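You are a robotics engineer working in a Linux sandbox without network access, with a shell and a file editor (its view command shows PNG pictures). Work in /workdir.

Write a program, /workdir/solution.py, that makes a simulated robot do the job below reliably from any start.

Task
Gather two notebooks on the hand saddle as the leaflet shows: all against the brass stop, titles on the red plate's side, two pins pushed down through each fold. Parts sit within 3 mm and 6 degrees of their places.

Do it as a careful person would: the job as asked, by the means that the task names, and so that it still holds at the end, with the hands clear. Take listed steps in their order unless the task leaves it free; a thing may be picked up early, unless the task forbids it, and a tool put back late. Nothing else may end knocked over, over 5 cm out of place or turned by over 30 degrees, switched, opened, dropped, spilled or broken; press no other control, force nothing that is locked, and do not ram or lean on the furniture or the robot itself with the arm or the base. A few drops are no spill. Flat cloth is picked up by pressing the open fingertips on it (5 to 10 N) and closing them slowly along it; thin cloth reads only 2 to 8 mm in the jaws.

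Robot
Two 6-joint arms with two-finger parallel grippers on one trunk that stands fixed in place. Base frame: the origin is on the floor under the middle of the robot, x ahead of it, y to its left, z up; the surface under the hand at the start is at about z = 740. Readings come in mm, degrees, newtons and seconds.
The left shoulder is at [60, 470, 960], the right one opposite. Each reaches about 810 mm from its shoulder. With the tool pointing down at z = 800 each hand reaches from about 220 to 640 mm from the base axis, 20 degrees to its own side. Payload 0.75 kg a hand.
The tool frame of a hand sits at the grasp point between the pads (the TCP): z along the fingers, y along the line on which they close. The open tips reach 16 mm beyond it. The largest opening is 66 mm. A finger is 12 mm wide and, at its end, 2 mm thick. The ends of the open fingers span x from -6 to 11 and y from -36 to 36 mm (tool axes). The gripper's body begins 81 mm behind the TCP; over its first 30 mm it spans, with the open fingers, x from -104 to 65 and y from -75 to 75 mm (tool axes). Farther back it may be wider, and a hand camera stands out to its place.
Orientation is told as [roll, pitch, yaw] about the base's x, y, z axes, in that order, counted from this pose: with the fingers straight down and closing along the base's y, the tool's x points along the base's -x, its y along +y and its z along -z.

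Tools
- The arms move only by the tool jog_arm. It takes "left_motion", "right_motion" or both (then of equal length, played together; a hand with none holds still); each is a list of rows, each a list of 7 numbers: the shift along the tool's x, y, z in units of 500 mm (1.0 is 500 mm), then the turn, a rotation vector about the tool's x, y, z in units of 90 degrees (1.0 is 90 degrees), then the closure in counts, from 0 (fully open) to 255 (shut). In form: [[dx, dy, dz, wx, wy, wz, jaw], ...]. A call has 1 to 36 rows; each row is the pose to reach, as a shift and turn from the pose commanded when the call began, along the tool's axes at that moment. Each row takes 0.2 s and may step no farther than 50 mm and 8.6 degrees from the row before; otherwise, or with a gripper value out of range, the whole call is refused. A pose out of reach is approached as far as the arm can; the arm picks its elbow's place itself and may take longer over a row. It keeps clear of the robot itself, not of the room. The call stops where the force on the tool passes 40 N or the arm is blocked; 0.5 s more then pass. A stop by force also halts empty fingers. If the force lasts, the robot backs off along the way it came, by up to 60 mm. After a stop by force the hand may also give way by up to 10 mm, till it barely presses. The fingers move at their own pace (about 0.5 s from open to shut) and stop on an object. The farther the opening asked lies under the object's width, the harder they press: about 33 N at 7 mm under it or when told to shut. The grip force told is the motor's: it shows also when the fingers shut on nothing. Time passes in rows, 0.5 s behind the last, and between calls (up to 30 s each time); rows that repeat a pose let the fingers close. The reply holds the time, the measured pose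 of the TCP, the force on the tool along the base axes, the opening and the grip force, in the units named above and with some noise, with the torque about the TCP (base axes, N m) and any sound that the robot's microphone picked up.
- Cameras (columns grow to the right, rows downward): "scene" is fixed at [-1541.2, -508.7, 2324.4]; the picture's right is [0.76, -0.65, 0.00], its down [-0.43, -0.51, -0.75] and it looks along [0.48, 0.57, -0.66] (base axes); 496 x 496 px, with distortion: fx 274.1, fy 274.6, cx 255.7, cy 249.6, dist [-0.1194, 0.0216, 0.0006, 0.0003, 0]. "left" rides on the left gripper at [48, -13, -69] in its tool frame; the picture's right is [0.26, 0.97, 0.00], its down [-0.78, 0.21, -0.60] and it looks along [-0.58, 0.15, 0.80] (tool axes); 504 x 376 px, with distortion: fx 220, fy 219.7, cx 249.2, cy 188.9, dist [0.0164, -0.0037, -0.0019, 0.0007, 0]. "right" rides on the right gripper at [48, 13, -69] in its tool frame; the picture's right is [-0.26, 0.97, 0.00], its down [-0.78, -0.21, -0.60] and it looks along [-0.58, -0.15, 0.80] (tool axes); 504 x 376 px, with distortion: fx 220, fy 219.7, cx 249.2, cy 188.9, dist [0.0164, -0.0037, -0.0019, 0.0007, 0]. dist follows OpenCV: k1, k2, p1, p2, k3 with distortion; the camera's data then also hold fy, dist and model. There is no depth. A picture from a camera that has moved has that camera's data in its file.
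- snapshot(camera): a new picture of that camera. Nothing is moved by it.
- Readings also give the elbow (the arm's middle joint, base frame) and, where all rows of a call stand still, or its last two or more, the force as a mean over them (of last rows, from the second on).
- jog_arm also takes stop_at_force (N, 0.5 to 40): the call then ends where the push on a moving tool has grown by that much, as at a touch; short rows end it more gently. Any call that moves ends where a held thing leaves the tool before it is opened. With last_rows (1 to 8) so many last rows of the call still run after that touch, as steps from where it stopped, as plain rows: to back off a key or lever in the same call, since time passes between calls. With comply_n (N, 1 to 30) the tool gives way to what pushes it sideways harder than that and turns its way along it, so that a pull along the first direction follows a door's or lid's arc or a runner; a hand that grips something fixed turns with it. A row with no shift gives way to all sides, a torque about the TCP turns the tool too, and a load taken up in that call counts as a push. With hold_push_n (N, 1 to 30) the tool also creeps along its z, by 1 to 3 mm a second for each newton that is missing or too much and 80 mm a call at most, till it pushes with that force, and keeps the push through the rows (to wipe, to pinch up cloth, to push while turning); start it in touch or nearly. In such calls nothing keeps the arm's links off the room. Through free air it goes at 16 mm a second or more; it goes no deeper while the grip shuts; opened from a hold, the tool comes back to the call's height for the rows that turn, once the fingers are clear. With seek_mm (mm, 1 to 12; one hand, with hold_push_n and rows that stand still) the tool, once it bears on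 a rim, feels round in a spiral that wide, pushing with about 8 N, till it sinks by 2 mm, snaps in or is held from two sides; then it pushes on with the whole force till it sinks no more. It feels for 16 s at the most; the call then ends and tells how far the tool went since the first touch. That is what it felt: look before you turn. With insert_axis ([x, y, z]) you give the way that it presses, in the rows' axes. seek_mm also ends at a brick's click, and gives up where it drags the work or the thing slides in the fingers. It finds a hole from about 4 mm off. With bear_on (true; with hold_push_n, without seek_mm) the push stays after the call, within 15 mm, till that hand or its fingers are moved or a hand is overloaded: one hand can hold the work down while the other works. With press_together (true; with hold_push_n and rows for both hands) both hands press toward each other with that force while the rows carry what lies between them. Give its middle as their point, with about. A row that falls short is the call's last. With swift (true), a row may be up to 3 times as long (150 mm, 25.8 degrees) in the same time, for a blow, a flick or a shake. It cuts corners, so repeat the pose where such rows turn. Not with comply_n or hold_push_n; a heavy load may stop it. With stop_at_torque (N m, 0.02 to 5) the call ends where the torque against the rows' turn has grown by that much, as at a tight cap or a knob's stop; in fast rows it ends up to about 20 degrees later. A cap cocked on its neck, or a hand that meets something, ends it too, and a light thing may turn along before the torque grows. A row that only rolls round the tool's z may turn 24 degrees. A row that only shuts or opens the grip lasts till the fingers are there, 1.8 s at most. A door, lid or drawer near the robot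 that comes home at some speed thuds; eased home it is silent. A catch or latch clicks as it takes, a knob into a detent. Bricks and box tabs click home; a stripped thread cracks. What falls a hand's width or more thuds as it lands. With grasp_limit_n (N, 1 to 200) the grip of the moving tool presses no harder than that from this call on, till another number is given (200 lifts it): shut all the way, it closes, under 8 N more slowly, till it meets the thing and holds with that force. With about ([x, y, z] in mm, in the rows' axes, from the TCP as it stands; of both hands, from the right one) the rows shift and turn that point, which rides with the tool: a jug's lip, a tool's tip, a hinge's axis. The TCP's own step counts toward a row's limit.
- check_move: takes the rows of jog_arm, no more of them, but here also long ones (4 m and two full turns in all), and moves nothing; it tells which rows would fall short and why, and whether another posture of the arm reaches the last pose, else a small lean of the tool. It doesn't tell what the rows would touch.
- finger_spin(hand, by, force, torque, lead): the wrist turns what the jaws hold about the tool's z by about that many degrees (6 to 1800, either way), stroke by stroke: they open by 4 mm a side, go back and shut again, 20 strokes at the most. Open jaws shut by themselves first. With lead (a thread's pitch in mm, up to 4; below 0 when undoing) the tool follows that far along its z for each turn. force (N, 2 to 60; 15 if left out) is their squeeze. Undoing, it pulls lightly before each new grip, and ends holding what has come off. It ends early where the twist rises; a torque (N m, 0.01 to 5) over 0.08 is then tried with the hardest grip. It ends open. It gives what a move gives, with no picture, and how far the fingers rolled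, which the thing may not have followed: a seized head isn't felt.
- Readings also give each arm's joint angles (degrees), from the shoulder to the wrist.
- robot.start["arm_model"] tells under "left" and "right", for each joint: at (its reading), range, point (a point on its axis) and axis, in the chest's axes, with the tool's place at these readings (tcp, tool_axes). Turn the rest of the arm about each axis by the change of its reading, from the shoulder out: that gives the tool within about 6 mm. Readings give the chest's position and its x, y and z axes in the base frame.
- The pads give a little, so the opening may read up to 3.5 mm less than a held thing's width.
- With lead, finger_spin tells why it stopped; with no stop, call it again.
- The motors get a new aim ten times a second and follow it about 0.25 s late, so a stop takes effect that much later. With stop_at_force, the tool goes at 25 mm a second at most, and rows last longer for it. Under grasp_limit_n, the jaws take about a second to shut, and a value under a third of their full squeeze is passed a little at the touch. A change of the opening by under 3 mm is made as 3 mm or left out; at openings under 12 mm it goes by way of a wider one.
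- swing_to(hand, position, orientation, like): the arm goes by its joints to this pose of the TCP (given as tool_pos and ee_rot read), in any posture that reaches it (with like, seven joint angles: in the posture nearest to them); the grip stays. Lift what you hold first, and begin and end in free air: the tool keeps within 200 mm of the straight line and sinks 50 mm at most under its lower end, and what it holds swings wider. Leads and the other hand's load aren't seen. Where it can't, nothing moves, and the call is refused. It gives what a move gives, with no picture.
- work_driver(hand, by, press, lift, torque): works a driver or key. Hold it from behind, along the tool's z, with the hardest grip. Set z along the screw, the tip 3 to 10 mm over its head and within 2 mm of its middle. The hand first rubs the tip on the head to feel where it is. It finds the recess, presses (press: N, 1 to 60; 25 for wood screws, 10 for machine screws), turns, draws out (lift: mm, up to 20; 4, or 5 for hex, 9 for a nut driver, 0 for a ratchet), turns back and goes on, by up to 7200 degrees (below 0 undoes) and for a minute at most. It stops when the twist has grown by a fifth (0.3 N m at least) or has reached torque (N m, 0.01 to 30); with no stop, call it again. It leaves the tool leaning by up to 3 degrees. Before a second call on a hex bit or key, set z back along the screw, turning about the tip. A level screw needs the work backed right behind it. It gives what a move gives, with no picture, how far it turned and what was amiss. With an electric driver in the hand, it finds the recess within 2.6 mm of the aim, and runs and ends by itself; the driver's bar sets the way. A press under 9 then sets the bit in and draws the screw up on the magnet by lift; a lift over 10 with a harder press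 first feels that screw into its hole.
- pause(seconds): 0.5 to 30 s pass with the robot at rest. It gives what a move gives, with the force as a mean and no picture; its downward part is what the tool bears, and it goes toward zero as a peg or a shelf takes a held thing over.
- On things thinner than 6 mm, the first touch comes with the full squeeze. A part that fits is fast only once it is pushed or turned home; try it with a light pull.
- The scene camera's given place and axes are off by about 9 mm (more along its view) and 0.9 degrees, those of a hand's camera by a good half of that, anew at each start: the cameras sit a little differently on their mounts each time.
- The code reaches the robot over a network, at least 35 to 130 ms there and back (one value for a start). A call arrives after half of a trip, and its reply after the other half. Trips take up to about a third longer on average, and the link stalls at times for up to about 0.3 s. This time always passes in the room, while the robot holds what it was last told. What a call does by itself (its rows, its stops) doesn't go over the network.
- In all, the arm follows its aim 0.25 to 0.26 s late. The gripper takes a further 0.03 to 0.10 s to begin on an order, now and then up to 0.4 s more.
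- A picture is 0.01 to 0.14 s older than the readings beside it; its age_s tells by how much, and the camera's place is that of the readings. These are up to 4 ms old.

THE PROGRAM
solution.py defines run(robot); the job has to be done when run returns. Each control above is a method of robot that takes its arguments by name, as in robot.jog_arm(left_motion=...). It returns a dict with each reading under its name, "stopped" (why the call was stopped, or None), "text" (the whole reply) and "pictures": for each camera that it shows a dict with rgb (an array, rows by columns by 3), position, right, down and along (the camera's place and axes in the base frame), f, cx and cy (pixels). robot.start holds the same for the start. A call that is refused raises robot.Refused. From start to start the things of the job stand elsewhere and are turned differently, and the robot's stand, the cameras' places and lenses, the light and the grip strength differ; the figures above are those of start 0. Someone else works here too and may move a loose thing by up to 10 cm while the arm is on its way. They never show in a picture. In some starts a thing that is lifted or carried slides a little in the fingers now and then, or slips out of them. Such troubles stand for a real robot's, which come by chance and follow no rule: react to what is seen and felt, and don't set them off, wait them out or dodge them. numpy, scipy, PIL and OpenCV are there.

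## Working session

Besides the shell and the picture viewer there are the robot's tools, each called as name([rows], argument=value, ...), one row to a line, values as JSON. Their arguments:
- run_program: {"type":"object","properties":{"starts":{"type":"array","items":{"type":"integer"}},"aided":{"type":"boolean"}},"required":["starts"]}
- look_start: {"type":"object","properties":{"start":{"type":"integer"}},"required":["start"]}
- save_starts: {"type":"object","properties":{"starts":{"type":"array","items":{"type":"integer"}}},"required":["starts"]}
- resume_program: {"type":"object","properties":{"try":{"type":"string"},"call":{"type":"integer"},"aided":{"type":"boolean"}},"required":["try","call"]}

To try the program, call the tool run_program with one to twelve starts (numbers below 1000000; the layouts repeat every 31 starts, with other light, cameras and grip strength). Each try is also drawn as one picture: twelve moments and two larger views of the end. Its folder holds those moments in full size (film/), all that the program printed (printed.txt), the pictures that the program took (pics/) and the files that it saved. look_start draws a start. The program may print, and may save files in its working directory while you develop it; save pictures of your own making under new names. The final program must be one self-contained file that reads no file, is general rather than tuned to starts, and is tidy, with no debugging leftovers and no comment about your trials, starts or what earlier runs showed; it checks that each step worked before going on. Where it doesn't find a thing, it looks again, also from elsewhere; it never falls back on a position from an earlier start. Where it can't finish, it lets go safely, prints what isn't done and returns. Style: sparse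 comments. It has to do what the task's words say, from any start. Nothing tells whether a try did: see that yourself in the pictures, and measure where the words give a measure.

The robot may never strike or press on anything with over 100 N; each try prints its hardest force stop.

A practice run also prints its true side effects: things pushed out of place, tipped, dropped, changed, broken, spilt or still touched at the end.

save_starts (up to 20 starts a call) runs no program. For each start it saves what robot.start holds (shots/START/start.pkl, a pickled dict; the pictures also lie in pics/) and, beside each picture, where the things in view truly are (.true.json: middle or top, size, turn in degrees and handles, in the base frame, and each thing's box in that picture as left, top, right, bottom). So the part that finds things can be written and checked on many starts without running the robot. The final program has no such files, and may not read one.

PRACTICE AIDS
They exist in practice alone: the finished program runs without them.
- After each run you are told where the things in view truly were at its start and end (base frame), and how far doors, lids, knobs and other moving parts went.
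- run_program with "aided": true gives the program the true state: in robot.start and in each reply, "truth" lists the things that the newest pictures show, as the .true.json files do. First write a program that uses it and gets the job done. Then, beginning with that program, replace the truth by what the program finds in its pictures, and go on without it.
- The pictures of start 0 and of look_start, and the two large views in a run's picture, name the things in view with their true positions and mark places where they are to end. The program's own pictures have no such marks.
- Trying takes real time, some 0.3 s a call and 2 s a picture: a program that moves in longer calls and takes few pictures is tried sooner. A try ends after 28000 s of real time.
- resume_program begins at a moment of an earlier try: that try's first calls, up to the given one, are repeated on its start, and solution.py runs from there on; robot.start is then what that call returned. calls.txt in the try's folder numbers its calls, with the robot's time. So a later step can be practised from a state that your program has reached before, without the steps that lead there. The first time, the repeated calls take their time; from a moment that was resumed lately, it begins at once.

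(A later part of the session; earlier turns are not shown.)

```bash
cd /workdir && cat src/d_plan.py
```

```text
# ---------------------------------------------------------------- choosing grasps

PINCH_DEPTH, FOLD_OPENING, LEAF_OPENING = 3.0, 36.0, 12.0
HOVER, GLIDE, WORST = 108.0, 16.0, 55.0
AIRBORNE = 14.0  # the cost of carrying a fold high up by its spine, from where it may drop
BOARD_PLACES = grid(np.arange(-360, 361, 30), np.arange(-120, 121, 10), np.arange(0, 360, 22.5))
NEARBY = grid(np.arange(-48, 49, 12), np.arange(-48, 49, 12), np.arange(-105, 106, 15))
Grasps = namedtuple("Grasps", "takes holds costs opening risk")
Plan = namedtuple("Plan", "cost hand grasps grasp goal tool")
NO_PLAN = Plan(np.inf, None, None, None, None, None)


def strain(hand, tools, margin=0):
    """How awkward each tool pose is; infinite where the arm cannot take it."""
    q, reach = joints(hand, tools), stretch(hand, tools) + margin
    room = np.minimum(q - JOINT_LOW, JOINT_HIGH - q).min(-1)
    cost = (np.maximum(reach - 575, 0) / 16) ** 2 + (np.maximum(20 - room, 0) / 10) ** 2
    return np.where((reach < REACH) & (room > 6), cost, np.inf)


def spine_grasps():
    """Tool poses in a fold's frame, as it is taken and as it is then held, and what speaks against each.

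    The fingers lean along the ridge, so that one corner of each meets the spine.
    """
    rows = grid(np.arange(20, 61, 5), np.arange(-12, 13, 4), (-5, 0, 5), (1, -1), (1, -1))
    poses = [[shift(offset, 0, FOLD_HEIGHT - PINCH_DEPTH) @ turn(0, across * share) @ turn(1, along * way)
              @ turn(2, 90 - 90 * side) @ DOWN @ shift(*-TIP + (4.9 * side * way, 0, 0))
              for along, across, offset, way, side in rows] for share in (1, 0)]
    return Grasps(*np.array(poses), (((rows[:, :3] - (28, 0, 0)) / (22, 5, 3)) ** 2).sum(1) + 2, FOLD_OPENING, 1.2)


def leaf_grasps():
    """Grasps on both faces of one leaf, at an end of the fold; one finger reaches under the leaf."""
    takes, costs, fingers = [], [], finger_points(LEAF_OPENING, 25)
    for end, leaf, side, lean, depth, overlap in grid((1, -1), (1, -1), (1, -1), (25, 32, 40, 50, 60, 70), (40, 50, 60, 70), (5, 9)):
        ridge = shift(z=FOLD_HEIGHT - 1.5)
        take = (ridge @ turn(0, 20 * leaf) @ shift(end * (FOLD_LENGTH / 2 - overlap), 0, -depth) @ turn(1, end * lean)
                @ turn(2, 90 - 90 * side * end) @ DOWN @ shift(*-TIP - (4.9 * side, 0, 0)))
        beyond = Obstacles([(ridge @ turn(0, -20 * leaf), hull(grid((-70, 70), (-0.6, 0.6), (-90, 1.5))))])
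        if beyond.distance(apply(take, fingers)) > 2.5:
            takes.append(take)
            costs.append(((lean - 42) / 24) ** 2 + ((depth - 58) / 25) ** 2 + (9 - overlap) / 3 + (1 - side) / 2)
    return Grasps(np.array(takes), np.array(takes), np.array(costs), LEAF_OPENING, 0.3)


def end_pushes():
    """Poses in which the lowest corner of the shut fingertips meets an end of the ridge."""
    rows = grid((1, -1), (1, -1), (-25, 0, 25), (5, 15, 25, 35), np.arange(-40, 51, 10))
    poses = np.array([shift(end * FOLD_LENGTH / 2, 0, FOLD_HEIGHT) @ turn(2, yaw) @ turn(1, end * out)
                      @ pointing((0, 0, 0), 90 * side, lean) @ shift(*-TIP - (np.clip(lean / 4, -4.9, 4.9), 2.3 * end * side, 0))
                      for end, side, yaw, out, lean in rows])
    return Grasps(poses, poses, (((rows[:, 2:] - (0, 15, 30)) / (22, 14, 28)) ** 2).sum(1), 0.0, 0.0)


LEAVES, PINCHES, PUSHES = leaf_grasps(), spine_grasps(), end_pushes()


def backed(plan, distance):
    """The plan's grasp, drawn back along the way by which the fingers come."""
    return plan.grasp @ shift(z=-distance) if plan.grasps is LEAVES else raised(plan.grasp, distance)


def clearance(hand, tool, opening, obstacles, others):
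    """Least room round the hand: the body to everything, the fingers to all but what they work on."""
    body = np.r_[apply(tool, BODY), arm_points(hand, tool)]
    return min(obstacles.distance(body) - 4, others.distance(apply(tool, finger_points(opening))))


def crowding(room):
    return np.inf if room < 5 else (max(18 - room, 0) / 7) ** 2


def cheapest(plans):
    return min(plans, key=lambda plan: plan.cost, default=NO_PLAN)


def toil(hand, grasps, starts, goals):
    """The cost of carrying a fold between these tool poses."""
    turned = np.abs(joints(hand, goals) - joints(hand, starts)).max(-1)
    return grasps.risk * (np.linalg.norm((goals - starts)[..., :3, 3], axis=-1) + turned) / 110


class Planner:
    """Chooses hand and grasp for carrying one fold. A goal is a pair of a cost and the fold's pose."""

    def __init__(self, scene, fold):
        saddle = scene.things[1]
        self.scene, self.fold, self.stop = scene, fold, scene.frame(saddle)[:3, 3]
        self.all, self.own = Obstacles(scene.solids([fold])), Obstacles([(np.eye(4), fold.shape.hulls[0])])
        self.upright = Obstacles([solid for solid in scene.solids([fold, scene.things[0]]) if solid[1] is not TABLE])
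        self.beside = Obstacles([solid for solid in scene.solids([fold] + [t for t in scene.things if t.parent is saddle])
                                 if solid[1] is not saddle.shape.hulls[1]])

    def crowding(self, hand, grasps, place, grasp):
        room = clearance(hand, place @ grasp, grasps.opening, self.all, self.all if grasps is LEAVES else self.beside)
        return crowding(room) + crowding(self.own.distance(apply(grasp, BODY)) + 2)

    def strain(self, hand, grasps, place):
        """The cost of each grasp at a place. On the saddle only the outer end is free."""
        cost = strain(hand, place @ grasps.holds)
        if place[2, 3] < BOARD_Z + 20:
            return cost
        stop = apply(inv(place), self.stop)[0]
        cost += grasps.risk * np.minimum(strain(hand, raised(place, BOARD_Z + 50 + HOVER - place[2, 3]) @ grasps.holds), 4)
        if grasps is not PINCHES:
            return np.where(grasps.holds[:, 0, 3] * stop > 0, np.inf, cost)
        return cost + 1.2 * (grasps.holds[:, 0, 0] * stop < 0)

    def carry(self, start, goals, grasps, bound):
        options = []
        for hand in HANDS:
            takes = start @ grasps.takes
            pick = grasps.costs + strain(hand, takes)
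            for extra, goal in goals if pick.min() < bound else ():
                costs = pick + extra + self.strain(hand, grasps, goal) + toil(hand, grasps, takes, goal @ grasps.holds)
                options += [(costs[k], hand, k, goal) for k in np.flatnonzero(costs < bound)]
        best, picks = NO_PLAN._replace(cost=bound), {}
        for cost, hand, k, goal in sorted(options, key=lambda option: option[0])[:2500]:
            if cost >= best.cost:
                break
            if (hand, k) not in picks:
                picks[hand, k] = self.crowding(hand, grasps, start, grasps.takes[k])
            if cost + picks[hand, k] < best.cost:
                cost += picks[hand, k] + self.crowding(hand, grasps, goal, grasps.holds[k])
                best = cheapest([best, Plan(cost, hand, grasps, grasps.takes[k], goal, goal @ grasps.holds[k])])
        return best if best.hand else NO_PLAN

    def direct(self, start, goals, bound=WORST):
        """The better of a leaf grasp and a spine grasp, each with its own list of goals."""
        leaf = self.carry(start, goals[0], LEAVES, bound)
        return cheapest([leaf, self.carry(start, goals[1], PINCHES, min(bound, leaf.cost))])

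    def free(self, way, points):
        rooms = [self.upright.distance(apply(m, points)) for m in way]
        return min(rooms) > min(rooms[0] - 1, 5)

    def glide(self, start, plan):
        """The tool's straight way to a place on the board with the fold just above it, unless something is in it."""
        way, grasp = [raised(m, GLIDE) for m in line(start, plan.goal)], inv(plan.goal) @ plan.tool
        tools = [within_reach(plan.hand, m @ blend(plan.grasp, grasp, t)) for m, t in zip(way, np.linspace(0, 1, len(way)))]
        q = joints(plan.hand, np.array(tools))
        smooth = np.abs(np.diff(q, axis=0)).max() < 20 and ((q > JOINT_LOW) & (q < JOINT_HIGH)).all()
        return tools if smooth and self.free(way, FOLD_RIM) and self.free(tools, BODY) else None

    def guess(self, places, goals, kinds, spine=0.0):
        """Rough costs of carrying between each of the places and the goals."""
        guesses = np.full(len(places), np.inf)
        ends = [[self.beside.distance(apply(place, grid([end], (-12, 12), (60, 90)))) for place in places] for end in (-105, 105)]
        tight = (np.maximum(22 - np.array(ends), 0) / 9) ** 2
        for (grasps, options), hand in itertools.product(zip(kinds, goals), HANDS):
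            table = np.array([extra + grasps.costs + self.strain(hand, grasps, goal) for extra, goal in options])
            for k in np.argsort(table.min(0))[:160]:
                goal = options[table[:, k].argmin()][1]
                cost = table[:, k].min()
                cost += self.crowding(hand, grasps, goal, grasps.holds[k]) if cost < WORST else 0
                if cost < WORST:
                    tools = places @ grasps.holds[k]
                    cost += strain(hand, tools) + toil(hand, grasps, goal @ grasps.holds[k], tools)
                    guesses = np.minimum(guesses, cost + (tight[int(grasps.holds[k, 0, 3] > 0)] if grasps is LEAVES else spine))
        return guesses

    def relay(self, start, goals, bound=WORST):
        """The way to a free place on the board from which the fold can reach a goal; the cost is that of both ways."""
        board = self.scene.frame(self.scene.things[0])
        here = inv(board) @ start
        places = np.array([standing(*row, 0) for row in np.r_[BOARD_PLACES, NEARBY + (*here[:2, 3], heading(here))]])
        feet = places[:, :2] @ grid((-42, 42), (-32, 32), [0], [1]).T
        places = board @ places[(np.abs(feet).max(2) < (416, 156)).all(1)]
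        rooms = np.array([self.upright.distance(apply(place, FOLD_RIM)) for place in places])
        places, rooms = places[rooms > 7], rooms[rooms > 7]
        near = (np.linalg.norm((places - start)[:, :3, 3], axis=1) < 170) & (places[:, :3, 0] @ start[:3, 0] > -0.5)
        near[near] = [self.free([blend(start, place, t) for t in np.arange(0, 1, 0.2)], FOLD_RIM) for place in places[near]]
        guesses = (self.guess(places, [[(0, start)]] * 2, (LEAVES, PINCHES._replace(holds=PINCHES.takes)), AIRBORNE * ~near)
                   + self.guess(places, goals, (LEAVES, PINCHES)) + (np.maximum(30 - rooms, 0) / 14) ** 2)
        best = NO_PLAN._replace(cost=bound)
        for _ in range(24):
            if guesses.min(initial=np.inf) >= best.cost:
                break
            place = places[guesses.argmin()]
            guesses[(np.linalg.norm((places - place)[:, :3, 3], axis=1) < 25) & (places[:, :3, 0] @ place[:3, 0] > 0.97)] = np.inf
            first = self.direct(start, [[(0, place)]] * 2, best.cost)
            if first.grasps is PINCHES and not self.glide(start, first):
                first = self.direct(start, ([(0, place)], [(AIRBORNE, place)]), best.cost)
            if first.hand:
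                best = cheapest([best, first._replace(cost=first.cost + self.direct(place, goals, best.cost - first.cost).cost)])
        return best if best.hand else NO_PLAN


PIN_OPENING = 30.0
PIN_GRIP_DEPTH = 12.0


def pin_grasp(azimuth, lean):
    """Tool pose in a pin's frame; the wrist leans toward the azimuth, the camera below it."""
    return shift(z=-PIN_GRIP_DEPTH) @ turn(2, azimuth + 180) @ DOWN @ turn(1, -lean) @ shift(*-TIP)


PIN_LEANS, AZIMUTHS = np.arange(10, 86, 5), np.arange(0, 360, 10)
PIN_GRASPS = np.array([[pin_grasp(azimuth, lean) for azimuth in AZIMUTHS] for lean in PIN_LEANS])


def best_pin_grasp(scene, hand, pin, place, row, rise, margin):
    """Cost and tool pose for holding a pin at this place, and up to rise above it, with one of the leans."""
    tools, rest = place @ PIN_GRASPS[row], Obstacles(scene.solids([pin]))
    beside = Obstacles(scene.solids([pin] + [t for t in scene.things if t.kind in FOLDS and t.parent]))
    costs = np.maximum(strain(hand, tools, margin), strain(hand, raised(tools, rise), margin))
    costs = costs + stretch(hand, tools) / 60 - min(stretch(hand, tools)) / 60
    best = (np.inf, None)
    for k in np.argsort(costs):
        if costs[k] >= best[0]:
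            break
        room = clearance(hand, raised(tools[k], 3 * (place[2, 2] < 0.5)), PIN_OPENING, rest, beside) + 3
        best = min(best, (costs[k] + crowding(room), tools[k]), key=lambda option: option[0])
    return best


def pin_frame(scene, pin):
    """A pin's pose; one that stands in its block counts as upright."""
    return scene.frame(pin) if pin.stray else shift(*scene.frame(pin)[:3, 3])


def plan_pin(scene, pins, seat):
    """The cheapest cost, hand, pin, lean and tool poses for taking it and for pushing it into the seat."""
    best = (np.inf, None, None, None, None, None)
    for hand in HANDS:
        for row, lean in enumerate(PIN_LEANS):
            cost, push = best_pin_grasp(scene, hand, None, seat, row, 50, 12)
            cost += ((lean - 20) / 20) ** 2
            for pin in pins if cost < best[0] else ():
                more, take = best_pin_grasp(scene, hand, pin, pin_frame(scene, pin), row, 25, 0)
                if cost + more < best[0]:
                    best = (cost + more, hand, pin, row, take, push)
    return best


def viewpoint(scene, hand, target, wish, distance, solids=()):
    """A free tool pose whose camera sees the target, from about the direction that wish rates lowest."""
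    rows = grid(np.arange(0, 360, 15), (12, 24, 38, 52, 66, 80, 89), (0.85, 1, 1.25, 1.6, 2), np.arange(0, 360, 30))
    aim = Rotation.from_euler("ZYZ", np.c_[rows[:, 0], 270 - rows[:, 1], rows[:, 3]], degrees=True).as_matrix()
    toward = -aim[:, :, 2]
    cameras = np.tile(np.eye(4), (len(rows), 1, 1))
    cameras[:, :3, :3], cameras[:, :3, 3] = aim @ turn(0, -10)[:3, :3], target + toward * rows[:, 2:3] * distance
    tools = cameras @ inv(scene.mounts[hand])
    costs = wish(toward) + strain(hand, tools) + (np.log(rows[:, 2]) / 0.25) ** 2
    costs += np.linalg.norm(joints(hand, tools) - scene.readings[hand], axis=1) / 120 + 1.5 * (tools[:, 2, 2] > -0.35)
    obstacles = Obstacles(scene.solids() + list(solids))
    screens, points = Obstacles(list(solids)) if solids else None, np.r_[BODY, finger_points(OPEN)]
    for k in np.argsort(costs)[:min(np.isfinite(costs).sum(), 1500)]:
        if obstacles.distance(np.r_[apply(tools[k], points), arm_points(hand, tools[k])]) < 32:
            continue
        if screens and screens.distance(np.linspace(cameras[k, :3, 3], target, 15)[:-2]) < 6:
            continue
        return tools[k]
    return None
```

```bash
cd /workdir && sed -n 1,340p src/e_job.py
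```

```text
# ---------------------------------------------------------------- the job

LAYERS = (("white", "white"), ("yellow", "yellow"), ("blue", "blue"), ("teal", "purple"))
STOCK = ([("board", "wood"), ("saddle", "steel")] + [("section", colour) for pair in LAYERS[:3] for colour in pair]
         + [("cover", colour) for colour in LAYERS[3]] + [("pin", "red")] * 4)
SEAT_HEIGHTS = (41.0, 45.0, 49.0, 53.0)
FOLD_CENTRE = STOP_HALF + FOLD_LENGTH / 2
OVERHANG = 154.8 - STOP_HALF - FOLD_LENGTH
HOLES = [half * (FOLD_CENTRE + out) for out in (-FOLD_HOLE, FOLD_HOLE) for half in (1, -1)]
HOLE_Z, PIN_SEAT_Z = SEAT_HEIGHTS[-1] + FOLD_HEIGHT, 157.0
FULL_GRIP, FOLD_GRIP, SPINE = 200, 4, 4.1
PLATE = grid((-146, -48), (-56, -40), (12.6, 14))
SURE, LIKELY = 1.15, 0.9

# Doubts about a pose: three turns, then three shifts.
LOOSE = {"board": (0.03, 0.03, 3, 10, 10, 0.1), "saddle": (0.05, 0.05, 2, 4, 4, 0.1), "pin": (2, 2, 0, 3, 3, 1),
         "section": (3, 2, 2, 3, 3, 2), "cover": (3, 2, 2, 3, 3, 2)}
ASTRIDE, JOLT = (0.2, 0.1, 0.1, 2.5, 0.15, 0.1), (0.1, 0.1, 0.4, 1.2, 1.2, 0.3)
FOLD_SLIDE, PIN_SLIDE = (1.2, 1.2, 0.3, 1, 0.1, 0.4), (0.7, 0.7, 0, 0.2, 0.2, 0.3)


def outlooks(hand, variant):
    g, (dx, dy, yaw) = SIDE[hand], ((0, 0, 0), (-30, -45, -35), (15, 40, 30))[variant % 3]
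    return [within_reach(hand, pointing((x + dx, (y + dy) * g, z), (turned + yaw) * g, lean), 585)
            for x, y, z, turned, lean in ((330, 300, 1090, 5, -10), (480, 330, 1080, 5, -15),
                                          (400, 330, 1080, -70, -10), (370, 90, 1050, -10, 0))]


def parking(hand):
    return pointing((300, 430 * SIDE[hand], 1080), -72 * SIDE[hand], -10)


class Job:
    def __init__(self, robot):
        self.robot, self.scene = robot, Scene(STOCK)
        self.arms = {hand: Arm(robot, self.scene, hand) for hand in HANDS}
        self.board, self.saddle, *self.parts = self.scene.things
        self.stacks, self.pins, self.holes = {-1: [], 1: []}, [], list(HOLES)
        self.rounds, self.levels, self.plan, self.pin_lean = 0, dict.fromkeys(HANDS, 0.0), NO_PLAN, None

    @property
    def done(self):
        return self.stacks[-1] + self.stacks[1] + self.pins

    def loose(self, colour=None):
        busy = self.done + [arm.held for arm in self.arms.values()]
        return [t for t in self.parts if t not in busy and colour in (None, t.colour)]

    def on_saddle(self, thing):
        return inv(self.scene.frame(self.saddle)) @ self.scene.frame(thing)

    def other(self, arm):
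        return self.arms[HANDS[arm.hand == "left"]]

    def look(self, arm, thing=None, spread=None, others=()):
        expect(arm.holds or not arm.held, f"the {arm.held} slipped out")
        view = arm.snap()
        self.scene.observe(view, [thing])
        note(*odd(self, thing))
        if thing:
            self.scene.track(view, thing, spread, others)
        return view

    def park(self, arm):
        if np.linalg.norm(arm.tool[:3, 3] - parking(arm.hand)[:3, 3]) > 60:
            arm.travel(parking(arm.hand), 1.2)

    def take_over(self, hand):
        self.park(self.other(self.arms[hand]))
        return self.arms[hand]

    # ------------------------------------------------------------ finding

    def look_round(self):
        scene, views = self.scene, []
        for arm in (arm for arm in self.arms.values() if not arm.held):
            own = []
            if arm.opening < OPEN - 2:
                arm.grip(OPEN)
            for m in outlooks(arm.hand, self.rounds):
                arm.swing(m)
                own.append(arm.snap())
            arm.swing(parking(arm.hand))
            if arm.hand not in scene.mounts:
                scene.mounts[arm.hand] = fit_mount(own, arm.nominal_mount)
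                for view in own:
                    view.mask_fingers(scene.mounts[arm.hand])
            views += own
        self.rounds += 1
        return views

    def assign(self, things, found):
        """Gives the best of the found poses to the things that were nearest to them."""
        found = [item for item in distinct(found, 18 if things[0].kind == "pin" else 38) if item[0] > LIKELY][:len(things)]
        ways = np.array([np.linalg.norm(t.local[:3, 3] - m[:3, 3]) ** 0.5 for t in things for _, m in found])
        for thing in things:
            thing.score = 0.0
        for i, j in zip(*linear_sum_assignment(ways.reshape(len(things), -1))):
            thing, (things[i].score, m) = things[i], found[j]
            agreement = m[:3, 0] @ thing.local[:3, 0]
            thing.facing *= abs(agreement) > 0.7
            self.scene.put(thing, m @ turn(2, 180 * (agreement < 0)), LOOSE[thing.kind])

    def locate(self, views):
        """Finds the saddle and all loose things anew."""
        scene, doubt = self.scene, self.scene.cov.copy()
        for view in views:
            scene.observe(view, scene.things[1:])
        for view in views:
            scene.aim(view)
        scene.cov, centre = doubt, self.board.local[:2, 3]
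        tops = ("steel", *(stack[-1].colour for stack in self.stacks.values() if stack))
        self.assign([self.saddle], search(views, "saddle", tops, centre, 1))
        saddle, bare = scene.frame(self.saddle), [scene.masked(view, self.done) for view in views]
        for kind, colour in dict.fromkeys((t.kind, t.colour) for t in self.loose()):
            things = self.loose(colour)
            found = search(bare, kind, colour, centre, len(things), BOARD_Z + PIN_LENGTH * (kind == "pin"))
            for place in self.next_places(colour):
                m = saddle @ place
                found.append(refine(views, template(kind, colour), (*m[:2, 3], heading(m)), m[2, 3], 5, True))
            self.assign(things, found)
        self.sort_pins(bare)
        for view in views:
            scene.observe(view, [t for t in self.parts if not t.score])
        for thing in [t for t in self.loose() if t.kind == "cover"] + ([] if self.done else [self.saddle]):
            for view in views:
                scene.aim(view)
                scene.judge_facing(view, thing)
            if thing.facing < 0:
                scene.turn_round(thing)

    def sort_pins(self, views):
        """Tells the pins that stand in their blocks from those that have strayed, and looks for these."""
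        scene, pins = self.scene, self.loose("red")
        for pin in pins:
            pin.stray = pin.score < LIKELY + 0.1
            pin.block = pin.block if pin.stray else pin.local
        strays = [pin for pin in pins if pin.stray]
        if strays and self.pin_lean is not None:
            views = [scene.masked(view, [pin for pin in pins if not pin.stray]) for view in views]
            for view in views:
                view.blank([apply(inv(view.camera) @ scene.frame(self.saddle), PLATE)], 3)
            self.assign(strays, stray_heads(views, self.board.local[:2, 3], len(strays)))

    def next_places(self, colour):
        """Where on the saddle a fold of this colour may have landed."""
        return [shift(half * (FOLD_CENTRE + gap), 0, SEAT_HEIGHTS[len(stack)]) for half, stack in self.stacks.items()
                for gap in (3, 25, 50) if len(stack) < len(LAYERS) and LAYERS[len(stack)][half > 0] == colour]

    def survey(self):
        """Looks over the board, and from further places while anything is in doubt."""
        scene, views, first = self.scene, [], not self.rounds
        wanted = [self.saddle] + ([] if any(arm.held for arm in self.arms.values()) else self.loose())
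        for _ in range(3):
            views += self.look_round()
            now = dict(scene.readings)
            if first:
                scene.reset()
                scene.put(self.board, find_board(scene, views), LOOSE["board"])
            self.locate(views)
            scene.readings.update(now)
            note("survey", [round(t.facing, 1) for t in scene.things if t.kind in ("saddle", "cover")], [round(t.score, 1) for t in scene.things[1:]])
            if all(t.score > SURE and (t.facing > 0.8 or t.kind in ("section", "pin")) for t in wanted):
                break
        if not self.saddle.score:
            raise Impasse("the saddle is not to be seen")

    def confirm_saddle(self, arm):
        """Judges by the last picture or, where that leaves a doubt, by one of the parked hand."""
        def verdict():
            samples = sum(t.samples for t in things)
            note("saddle", samples, round(sum(t.samples * t.support for t in things) / max(samples, 1), 2))
            return np.sign(sum(t.samples * (t.support - 0.5) for t in things)) * (samples >= 30)

        things = [self.saddle] + [stack[-1] for stack in self.stacks.values() if stack and stack[-1].tracked]
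        first = verdict()
        if first <= 0:
            self.look(self.other(arm))
            expect((verdict() or first) >= 0, "the saddle is not where it was")

    # ------------------------------------------------------------ folds

    def seat(self, fold, half):
        """The fold's place in the saddle's frame; a section may face either way."""
        turned = fold.kind == "section" and self.on_saddle(fold)[0, 0] < 0
        return shift(half * FOLD_CENTRE, 0, SEAT_HEIGHTS[len(self.stacks[half])]) @ turn(2, 180 * turned)

    def gap(self, fold, half):
        return half * self.on_saddle(fold)[0, 3] - FOLD_CENTRE

    def goals(self, fold, half):
        """Where to let go with a leaf grasp, whose finger needs the end to overhang, and with a spine grasp.

        For the sake of reach the fold may be rolled; a rolled leaf is let go from higher up.
        """
        def goal(gap, roll, pivot, rise, flip):
            return seat @ shift(half * gap, 0, pivot + rise) @ turn(0, roll) @ turn(2, flip) @ shift(z=-pivot)

        seat = self.scene.frame(self.saddle) @ shift(*self.seat(fold, half)[:3, 3])
        flips = (0,) if fold.kind == "cover" else (0, 180)
        return ([(extra + (roll / 10) ** 2, goal(gap, roll, 25, 7 + 1.5 * abs(roll), flip))
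                 for gap, extra in ((32, 0), (48, 1.5)) for roll in range(-32, 33, 8) for flip in flips],
                [(AIRBORNE + extra + (roll / 6) ** 2, goal(gap, roll, FOLD_HEIGHT, 0, flip))
                 for gap, extra in ((3, 0), (24, 1), (42, 2)) for roll in range(-18, 19, 6) for flip in flips])

    def sight(self, arm, fold, scale=1.0, others=()):
        view = self.look(arm, fold, scale * np.array(ASTRIDE if fold.parent else (1, 1, 1, 2, 2, 1)), others)
        check("pick", self, fold)
        expect(fold.support > 0.6, f"the {fold} is not where it was")
        if fold.kind == "cover":
            self.scene.judge_facing(view, fold)
            note("facing", round(fold.facing, 1))
            expect(fold.facing > 0, f"the {fold} faces the other way")

    def approach(self, arm, fold, plan):
        """Brings the open fingers to both sides of the ridge or of a leaf."""
        arm.open_to(plan.grasps.opening)
        arm.travel(self.scene.frame(fold) @ backed(plan, 65))
        for distance, speed in ((27, 0.4), (0, 0.3)):
            self.sight(arm, fold)
            expect(arm.go(self.scene.frame(fold) @ backed(plan, distance), speed), f"the way to the {fold} is blocked")

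    def pinch(self, arm, fold, grasp):
        """Closes lightly on the very spine, as the slanted leaves squeeze out of a grip. The opening tells the depth."""
        for attempt in range(12):
            self.sight(arm, fold, 0.5)
            spine, level = self.scene.frame(fold) @ grasp, self.levels[arm.hand]
            arm.trim(raised(spine, level), tolerance=(1.5, 1.5, 0.5))
            arm.grip(0, FOLD_GRIP)
            height = (apply(arm.tool, TIP) - apply(spine, TIP))[2]
            depth = max((arm.opening - SPINE) / (2 * SLOPE), -3)
            note("pinch", round(level, 1), f"{height:.1f}:{arm.opening}")
            if SPINE - 0.55 - 0.05 * attempt < arm.opening < SPINE + 0.5 + 0.04 * attempt:
                return
            better = 0.6 * (height + depth - level)
            self.levels[arm.hand] = np.clip(level + (better if arm.opening > SPINE else min(better, 0)), -6, 6)
            arm.grip(16)
        raise Trouble(f"the fingers find no hold on the {fold}")

    def lift_by_leaf(self, arm, fold, grasp):
        self.sight(arm, fold)
        arm.trim(self.scene.frame(fold) @ grasp, tolerance=(1.2, 1.2, 2.5))
        arm.grip(0, FULL_GRIP)
        note("leaf", arm.opening)
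        self.take(arm, fold, arm.tool, apply(grasp, TIP), (1.5, 1, 1.5, 1, 0.5, 1))
        arm.go(raised(arm.tool, 8), 0.15)

    def lift_by_spine(self, arm, fold, grasp):
        """Takes a fold up; its spine swivels to lie flat between the fingers."""
        for _ in range(5):
            self.pinch(arm, fold, grasp)
            closed = arm.tool
            arm.go(raised(closed, 8), 0.1)
            note("lifted", arm.opening)
            if arm.opening > SPINE - 1:
                point = (apply(grasp, TIP)[0], 0, FOLD_HEIGHT - PINCH_DEPTH)
                self.take(arm, fold, closed, point, (3, 2, 2, 1.5, 0.5, 1.5))
                swivel = Rotation.from_rotvec(0.8 * np.cross((0, 1, 0), fold.local[1, :3]) * np.sign(fold.local[1, 1]))
                fold.local = fold.local @ shift(*point) @ pose(swivel.as_matrix()) @ inv(shift(*point))
                return
            if arm.opening > 1.6:
                arm.go(closed, 0.1, free=False)
            arm.grip(16)
        raise Trouble(f"the {fold} does not stay in the fingers")

    def take(self, arm, thing, tool, point, spread):
        """Notes that the fingers, at this pose, have centred a point of the thing between them."""
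        thing.origin = self.scene.frame(thing)
        local = inv(tool) @ thing.origin
        local[1, 3] -= apply(local, point)[1]
        self.scene.put(thing, local, spread, arm.hand)
        arm.held, arm.width = thing, arm.opening

    def release(self, arm, place, parent=None):
        thing, arm.held = arm.held, None
        self.scene.put(thing, place, np.zeros(6), parent)
        arm.grip(PIN_OPENING if thing.kind == "pin" else self.plan.grasps.opening)

    def watch_fold(self, arm, fold):
        self.look(arm, fold, FOLD_SLIDE)
        check("held", self, fold)
        expect(fold.support > 0.5, f"the {fold} has shifted in the fingers")

    def hang(self, arm, fold, half, plan):
        saddle = self.scene.frame(self.saddle)
        planned, slant = inv(saddle) @ plan.goal, (inv(saddle) @ plan.tool)[:3, :3]
        wide, top = abs(planned[0, 3]) - FOLD_CENTRE, apply(planned, (0, 0, FOLD_HEIGHT))
        hover = self.seat(fold, half)[2, 3] + HOVER - planned[2, 3]

        def tool(gap, height):
            rot = slant @ fold.local[:3, :3]
            rot = Rotation.from_rotvec(np.cross(rot[:, 0], planned[:3, 0])).as_matrix() @ rot
            ridge = pose(rot, top + (half * (gap - wide), 0, height))
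            return self.scene.frame(self.saddle) @ ridge @ shift(z=-FOLD_HEIGHT) @ inv(fold.local)

        arm.travel(tool(max(wide, 22), hover))
        self.watch_fold(arm, fold)
        self.confirm_saddle(arm)
        arm.go(tool(max(wide, 14), hover / 2), 0.5)
        self.watch_fold(arm, fold)
        steps = ((wide, 16), (wide, 1)) if wide > 10 else ((5, 22), (-1, 14), (-1.5, 1))
        for number, (gap, height) in enumerate(steps):
            if arm.holds and number:
                self.look(arm, fold, FOLD_SLIDE)
                check("held", self, fold)
            if arm.holds:
                arm.go(tool(gap, height), 0.25, free=False)
        self.release(arm, shift(half * np.clip(self.gap(fold, half), 0.5, 60)) @ self.seat(fold, half), self.saddle)
        self.leave(arm, fold, half)

    def draw_back(self, arm):
        """The way out of the last grasp on a fold."""
        out = arm.tool @ shift(z=-35 * (self.plan.grasps is LEAVES))
        return line(arm.tool, out) + line(out, raised(out, 50))[1:]

    def leave(self, arm, fold, half):
        """Rises from a fold on the saddle and looks where it has come to rest."""
        self.scene.loosen(self.saddle, (0, 0, 0.2, 1.2, 0.5, 0))
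        for lower in self.stacks[half]:
            lower.tracked = False
        way = self.draw_back(arm)
        inward = pose(pos=-half * 35 * (self.plan.grasps is not LEAVES) * self.scene.frame(self.saddle)[:3, 0]) @ way[-1]
        arm.follow(way + line(way[-1], inward)[1:], 0.5)
        self.look(arm, fold, ASTRIDE)
        check("left", self, fold)
        expect(fold.support > 0.55, f"the {fold} did not settle on the saddle")

    def slide(self, fold, half):
        """Pushes a fold that hangs on the saddle up to the stop; the fingertips pass just over the saddle's end."""
        scene, seat = self.scene, self.seat(fold, half)
        plan = Planner(scene, fold).carry(scene.frame(fold), [(0, scene.frame(self.saddle) @ seat)], PUSHES, WORST)
        note("slide plan", fold, plan.hand, round(plan.cost, 1), describe(plan.grasp))
        expect(plan.hand, f"the {fold} cannot be reached")
        arm, room = self.take_over(plan.hand), seat[2, 3] + FOLD_HEIGHT - RIDGE_Z
        depth = min(room / 2, 6)

        def tool(gap, rise=0.0):
            return scene.frame(self.saddle) @ shift(half * gap, 0, rise - depth) @ seat @ plan.grasp
```

```bash
cd /workdir && sed -n 340,662p src/e_job.py; ls dev; cat dev/build.py
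```

```text
        def pushed(gap):
            """Moves the fingertips in to this gap and tells how far short they stay."""
            before = self.gap(fold, half)
            arm.go(tool(gap), 0.15, free=False)
            short = half * ((arm.tool - tool(gap))[:3, 3] @ scene.frame(self.saddle)[:3, 0])
            scene.put(fold, shift(half * np.clip(gap + short, 0.3, before)) @ seat, (0, 0, 0, 1.5, 0, 0), self.saddle)
            return short, [half * seat[0, 0] * (before - self.gap(fold, half))]

        arm.open_to(0)
        arm.travel(tool(max(self.gap(fold, half) + 12, OVERHANG + 8), 30))
        self.sight(arm, fold)
        for attempt in range(4):
            expect(arm.go(tool(max(self.gap(fold, half) + 7, OVERHANG + 4)), 0.3), f"the way to the {fold} is blocked")
            self.sight(arm, fold)
            if self.gap(fold, half) > OVERHANG + 6:
                self.sight(arm, fold, others=pushed(OVERHANG + 4)[1])
            arm.trim(tool(OVERHANG + 4), tolerance=(1.5, 1.5, max(room / 2 - 1.5, 0.8)), tries=6)
            note("z0", round((arm.tool - tool(0))[2, 3], 1))
            short, unmoved = pushed(-1.5 - 0.7 * attempt)
            note("z1", round((arm.tool - tool(0))[2, 3], 1), arm.force)
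            arm.go(tool(OVERHANG + 4, 25), 0.4, free=False)
            self.sight(arm, fold, others=unmoved)
            note("pushed", f"{depth:.1f} short {short:.1f} gap {self.gap(fold, half):.1f}")
            if self.gap(fold, half) < 1.2:
                break
            depth = np.clip(depth + (-1 if short > 8 else 1) * (self.gap(fold, half) > 4), -1, room + 1)
        arm.go(raised(arm.tool, 30), 0.6)

    def set_down(self, arm, place, way=None):
        thing = arm.held
        if way:
            expect(arm.follow(line(arm.tool, way[0]) + way[1:], 0.4), f"the {thing} was stopped on its way")
        else:
            arm.travel(raised(place @ inv(thing.local), 30))
        self.look(arm, thing, FOLD_SLIDE)
        arm.go(raised(place @ inv(thing.local), 1), 0.2, free=False)
        self.release(arm, place)
        arm.follow(line(arm.tool, raised(arm.tool, 60)) if thing.kind == "pin" else self.draw_back(arm), 0.5)
        self.look(arm, thing, (1, 1, 3, 4, 4, 1))
        check("set", self, thing)

    def route(self, fold, half):
        """The best plan for a fold, and whether it leads straight to the saddle or to a better place on the board."""
        planner, start, goals = Planner(self.scene, fold), self.scene.frame(fold), self.goals(fold, half)
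        direct = planner.direct(start, goals)
        relay = planner.relay(start, goals, min(direct.cost - 1.5, WORST)) if direct.cost > 5 else NO_PLAN
        return (relay, False) if relay.hand else (direct, True)

    def carry(self, fold, half):
        plan, direct = self.route(fold, half)
        note("plan", fold, half, plan.hand, round(plan.cost, 1), direct, "LEAF" if plan.grasps is LEAVES else "SPINE", describe(plan.grasp), plan.hand and untwist(inv(self.scene.frame(self.saddle)) @ plan.goal))
        expect(plan.hand, f"the {fold} cannot be reached")
        arm, self.plan = self.take_over(plan.hand), plan
        self.approach(arm, fold, plan)
        (self.lift_by_leaf if plan.grasps is LEAVES else self.lift_by_spine)(arm, fold, plan.grasp)
        way = plan.grasps is PINCHES and not direct and Planner(self.scene, fold).glide(fold.origin, plan)
        note("glide", bool(way)) if plan.grasps is PINCHES else 0
        if way:
            return self.set_down(arm, plan.goal, way)
        arm.go(raised(arm.tool, 40), 0.6)
        self.watch_fold(arm, fold)
        if direct:
            self.hang(arm, fold, half, plan)
        else:
            self.set_down(arm, plan.goal)

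    def gather(self, fold, half):
        """Brings a fold nearer to its place; tells whether it is there."""
        expect(fold.score, f"the {fold} is not to be seen standing")
        off, gap = untwist(inv(self.seat(fold, half)) @ self.on_saddle(fold)), self.gap(fold, half)
        astride = np.abs(off[:3]).max() < 4 and np.abs(off[4:]).max() < 3.5 and -3 < gap < 70
        if astride and gap < 1.5 and fold.parent is self.saddle:
            self.scene.put(fold, shift(half * 0.6) @ self.seat(fold, half), (0, 0, 0, 0.7, 0, 0), self.saddle)
            return True
        (self.slide if astride else self.carry)(fold, half)

    # ------------------------------------------------------------ pins

    def inspect(self, pin):
        """Finds out from close by how a stray pin lies."""
        scene, head, views = self.scene, apply(self.scene.frame(pin), (0, 0, -PIN_HEAD / 2)), []
        arm = self.take_over(min(HANDS, key=lambda hand: np.linalg.norm(head - shoulder(hand))))
        arm.open_to(OPEN)
        for _ in range(2):
            taken = [unit(view.camera[:3, 3] - head) for view in views]
            post = viewpoint(scene, arm.hand, head, lambda d: 6 * (1 - d[:, 2]) + sum(60 * np.maximum(d @ t - 0.75, 0) for t in taken),
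                             150, scene.solids([pin]))
            expect(post is not None, "a fallen pin cannot be looked at")
            arm.travel(post)
            views.append(self.look(arm))
        for view in views:
            scene.aim(view)
        before, results = scene.state(), []
        for top, m in pin_poses(views, head):
            scene.restore(before)
            scene.put(pin, m, (3, 3, 0, 1.5, 1.5, 1.5))
            for view in views:
                scene.fit(view, [pin])
                top += pin.support
            results.append((top, scene.state()))
        top, state = max(results, key=lambda result: result[0])
        scene.restore(state)
        note("inspect", [round(r[0], 1) for r in results], scene.frame(pin)[:3, 3], scene.frame(pin)[:3, 2] * 10)
        check("stray", self, pin)
        expect(top > 2.5, "a fallen pin is not to be made out")

    def pick_pin(self, arm, pin, take):
        scene = self.scene
        grasp = inv(pin_frame(scene, pin)) @ take

        def tool(height):
            return raised(pin_frame(scene, pin) @ grasp, height)

        scene.put(pin, pin_frame(scene, pin), (3, 3, 0, 3, 3, 2 if pin.stray else 0.7))
        arm.open_to(PIN_OPENING)
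        arm.travel(tool(60))
        for height, spread in ((28, 1), (0, 1), (None, 0.5)):
            self.look(arm, pin, (spread, spread, 0, spread, spread, spread if pin.stray else 0.1))
            check("pick", self, pin)
            expect(pin.support > 0.55, "a pin is not where it was")
            if height is not None:
                expect(arm.go(tool(height), 0.4), "the way to a pin is blocked")
        arm.trim(tool(-1.5 * pin.stray), tolerance=(0.8, 0.8, 1 if pin.stray else 2))
        arm.grip(0, FULL_GRIP)
        note("grip", arm.opening)
        expect(8 < arm.opening < 27, "the fingers missed a pin")
        self.take(arm, pin, arm.tool, (0, 0, -PIN_GRIP_DEPTH), (3, 3, 0, 1, 1, 1))
        self.draw(arm, pin)

    def draw(self, arm, pin):
        """Lifts a pin out of its block, without forcing one that jams."""
        start = arm.tool
        for _ in range(5):
            if arm.go(raised(start, 40), 0.2, stop_at_force=22) or arm.tool[2, 3] > start[2, 3] + 28:
                self.look(arm, pin, PIN_SLIDE)
                check("held", self, pin)
                return
        arm.go(start, 0.1, free=False)
        self.release(arm, pin.origin)
        arm.go(raised(start, 50), 0.4)
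        raise Trouble("a pin sticks in its block")

    def insert(self, arm, x, push):
        scene, pin, helper = self.scene, arm.held, self.other(arm)

        def hole():
            return apply(scene.frame(self.saddle), (x, 0, HOLE_Z))

        def tool(height, aim=(0, 0)):
            """Holds the pin upright with its tip this far along the way that it will sink."""
            held, way = push @ pin.local, arm.sink_axes(hole())[2]
            upright = Rotation.from_rotvec(np.cross(held[:3, 2], (0, 0, 1))).as_matrix() @ held[:3, :3]
            arc = max(height + 2, 0) * way * (1, 1, 0) / way[2]
            aside = scene.frame(self.saddle)[:3, :2] @ aim
            return pose(upright, hole() + aside + arc + (0, 0, PIN_LENGTH + height)) @ inv(pin.local)

        def point():
            return apply(pin.local, (0, 0, -PIN_LENGTH))

        def watch(tag, scale=1.0):
            """The tip's offset from the hole, in the saddle's axes."""
            if post is not None:
                self.look(helper, pin, scale * np.array(PIN_SLIDE))
                note("helper", pin.shaft_seen, f"{pin.support:.2f}/{pin.samples}", apply(self.on_saddle(pin), (0, 0, -PIN_LENGTH)) - (x, 0, HOLE_Z))
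            self.look(arm, pin, scale * np.array(PIN_SLIDE) * (1 if post is None else 0.5))
            note(tag, pin.shaft_seen, f"{pin.support:.2f}/{pin.samples}", "tip", apply(self.on_saddle(pin), (0, 0, -PIN_LENGTH)) - (x, 0, HOLE_Z), arm.force[2], truerr(self, pin))
            return apply(self.on_saddle(pin), (0, 0, -PIN_LENGTH)) - (x, 0, HOLE_Z)

        def descend(aim):
            """Takes the tip down by stages for as long as it stays inside; tells where it got to."""
            arm.sink(apply(arm.tool, point())[2] - hole()[2] + 12)
            off = watch("sunk")
            if off[2] > -6 or abs(off[1]) > 2.9 or abs(off[0]) > 4.5:
                return False, off
            arm.go(tool(-23, aim / 2), 0.1, free=False)
            off = watch("deep")
            if off[2] > -14.5 or abs(off[1]) > 2.6:
                return False, off
            for height in (-32, -46, -50, -54):
                arm.go(tool(height), 0.1, free=False)
                if height < -40:
                    off = watch("full", 2)
                    if off[2] < -40 or abs(off[1]) > 4:
                        break
            return off[2] < -30 and abs(off[1]) < 4 and pin.support > 0.5, off

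        arm.travel(tool(30))
        scene.loosen(self.saddle, JOLT)
        self.look(arm, pin, np.multiply(PIN_SLIDE, 2))
        self.confirm_saddle(arm)
        own = unit(((push @ scene.mounts[arm.hand])[:3, 3] - hole()) * (1, 1, 0))

        def wish(ways):
            return 2 / np.maximum(1 - (unit(ways[:, :2]) @ own[:2]) ** 2, 0.01) + (np.maximum(ways[:, 2] - 0.5, 0) / 0.25) ** 2

        post = viewpoint(scene, helper.hand, hole() + (0, 0, 12), wish, 150, arm_solids(arm.hand, tool(0)) + arm_solids(arm.hand, tool(-42)))
        if post is not None:
            helper.open_to(OPEN)
            helper.travel(post)
            note("post", apply(inv(scene.frame(self.saddle)), (post @ scene.mounts[helper.hand])[:3, 3]) - (x, 0, HOLE_Z), "own", own @ scene.frame(self.saddle)[:3, :3] * 10)
            self.look(helper, pin, PIN_SLIDE)
        aim = np.array([0.5 * np.sign(x), 0])
        for attempt in range(9):
            expect(attempt < 8, "a pin does not find its hole")
            arm.go(tool(9, aim), 0.2)
            for number in range(8):
                height = watch("near", 4 if attempt and not number else 1)[2]
                miss = apply(tool(height, aim), point()) - apply(arm.tool, point())
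                if np.linalg.norm(miss) < 0.8 and 1.5 < height < 15:
                    break
                arm.trim(tool(8, aim), point(), (0.55, 0.55, 5), 8, arm.sink_axes(hole()))
            down, off = descend(aim)
            if down:
                break
            note("MISS", aim)
            # A lower fold that holds the pin up can only lie farther from the stop.
            aim = np.array([np.sign(x) * ((abs(aim[0]) + 0.9 * (off[2] < -2.5)) % 2.8), np.clip(aim[1] / 2 - off[1] / 3, -1.2, 1.2)])
        self.release(arm, shift(x, 0, PIN_SEAT_Z), self.saddle)
        arm.go(raised(arm.tool, 35), 0.4)
        self.look(arm, pin, (1, 1, 0, 0.7, 0.7, 1.5))
        check("done", self, pin)
        arm.go(raised(arm.tool, 30), 0.6)
        expect(pin.support > 0.55 and np.linalg.norm(pin.local[:3, 3] - (x, 0, PIN_SEAT_Z)) < 4, "a pin is not down in its hole")
        return pin

    def fasten(self):
        """Sets a pin into the first open hole; a stray pin goes first, into the hole that suits it."""
        scene = self.scene
        seats = {x: scene.frame(self.saddle) @ shift(x, 0, PIN_SEAT_Z) for x in self.holes}
        arm = next((arm for arm in self.arms.values() if arm.held), None)
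        if arm:
            push = best_pin_grasp(scene, arm.hand, arm.held, seats[self.holes[0]], self.pin_lean, 50, 12)[1]
            expect(push is not None, "a hole cannot be reached")
        else:
            pins = [t for t in self.loose("red") if t.score]
            expect(pins, "no pin is to be seen")
            strays = [t for t in pins if t.stray][:1]
            for pin in strays:
                self.inspect(pin)
                for x, seat in seats.items():
                    if np.linalg.norm(scene.frame(pin)[:3, 3] - seat[:3, 3]) < 3:
                        return self.pinned(pin, x)
            plans = {x: plan_pin(scene, strays or pins, seats[x]) for x in (self.holes if strays else self.holes[:1])}
            self.holes.sort(key=lambda x: plans[x][0] if x in plans else np.inf)
            cost, hand, pin, lean, take, push = plans[self.holes[0]]
            note("pin plan", self.holes[0], hand, round(cost, 1), hand and describe(inv(scene.frame(self.saddle)) @ push))
            expect(hand, "a pin or its hole cannot be reached")
            arm, self.pin_lean = self.take_over(hand), lean
            self.pick_pin(arm, pin, take)
        return self.pinned(self.insert(arm, self.holes[0], push), self.holes[0])

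    def pinned(self, pin, x):
        self.scene.put(pin, shift(x, 0, PIN_SEAT_Z), (1, 1, 0, 0.5, 0.5, 0.5), self.saddle)
        self.pins.append(pin)
        self.holes = [other for other in HOLES if other in self.holes and other != x]
        return True

    # ------------------------------------------------------------ the whole

    def free_hands(self, keep=()):
        """Puts back what the hands still hold, but for the kinds to keep, and parks them."""
        for arm in sorted(self.arms.values(), key=lambda arm: bool(arm.held)):
            if arm.held and not arm.holds:
                self.release(arm, self.scene.frame(arm.held))
            elif arm.held and arm.held.kind not in keep:
                self.set_down(arm, arm.held.origin)
            elif not arm.held and arm.opening < PIN_OPENING - 2:
                arm.grip(PIN_OPENING)
            self.park(arm)
        for thing in self.loose():
            if thing.parent:
                self.scene.put(thing, self.scene.frame(thing), LOOSE[thing.kind])

    def persist(self, step, *arguments):
        """Repeats a step till it is done; after a mishap everything is looked for again."""
        mishaps = []
        for _ in range(12):
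            try:
                if mishaps and mishaps[-1]:
                    self.free_hands(keep=("pin",))
                    self.survey()
                    mishaps.append(None)
                if step(*arguments):
                    return
            except (Trouble, self.robot.Refused) as trouble:
                note("TROUBLE", trouble)
                mishaps.append(str(trouble))
                if mishaps.count(mishaps[-1]) > 3:
                    break
        raise Impasse(next((trouble for trouble in mishaps[::-1] if trouble), "a fold does not come up to the stop"))

    def effort(self, folds, half):
        plans = [self.route(fold, side) for fold, side in zip(folds, (half, -half))]
        return sum(plan.cost + 3 * (not direct) for plan, direct in plans)

    def work(self):
        self.arms["right"].swing(parking("right"))
        self.survey()
        left_half = 1 if self.scene.frame(self.saddle)[1, 0] > 0 else -1
        for layer, colours in enumerate(LAYERS):
            for half in (left_half, -left_half)[::1 if layer % 2 else -1]:
                folds = sorted(self.loose(colours[half > 0]), key=lambda t: -t.local[1, 3] * half * left_half)
                if len(folds) == 2 and self.effort(folds, half) > 22:
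                    folds = min(folds, folds[::-1], key=lambda order: self.effort(order, half))
                self.persist(self.gather, folds[0], half)
                self.stacks[half].append(folds[0])
        while self.holes:
            self.persist(self.fasten)


def run(robot):
    job = Job(robot)
    try:
        job.work()
    except Exception as reason:
        note(traceback.format_exc()) if not isinstance(reason, Impasse) else 0
        print(f"Not done, as {reason}. Still to place:", ", ".join(str(t) for t in job.parts if t not in job.done))
    for _ in range(3):
        try:
            return job.free_hands()
        except (Trouble, robot.Refused) as reason:
            print(f"The hands are not clear yet, as {reason}.")
ba0.py
ba1.py
base.py
boxcal.py
build.py
col.py
col2.py
dr.py
dump.py
e1.py
e10.py
e11.py
e12.py
e2.py
e3.py
e4.py
e5.py
e6.py
e7.py
e8.py
e9.py
ed.py
fing.py
fing2.py
fit0.py
fr.py
g1.py
g2.py
g3.py
g4.py
g5.py
g6.py
g7.py
g8.py
g9.py
hv.py
k1.py
k2.py
mont.py
n.sh
ov0.py
p1.py
pl.sh
rp.py
s.py
s.sh
show.py
sv.py
t1.py
t2.py
t3.py
t4.py
t5.py
t6.py
tail.py
top.py
x1.py
# python3 dev/build.py [log.pkl N] [extra.py]: dev build; python3 dev/build.py final: clean build
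import sys,glob,re,os
def source(): return ''.join(open(f).read() for f in sorted(glob.glob('/workdir/src/*.py')))
def dev(replay=None,extra=''): return source()+extra+open('/workdir/dev/tail.py').read()+f"REPLAY={replay!r}\n"
if __name__=='__main__':
    a=sys.argv[1:]
    if a==['final']: s=re.sub(r'(?m)^ *(note|check)\(.*\n','',source())
    else:
        extra=open(a.pop()).read() if a and a[-1].endswith('.py') else ''
        s=dev((os.path.abspath(a[0]),int(a[1])) if a else None,extra)
    open('/workdir/solution.py','w').write(s); compile(s,'s','exec')
```

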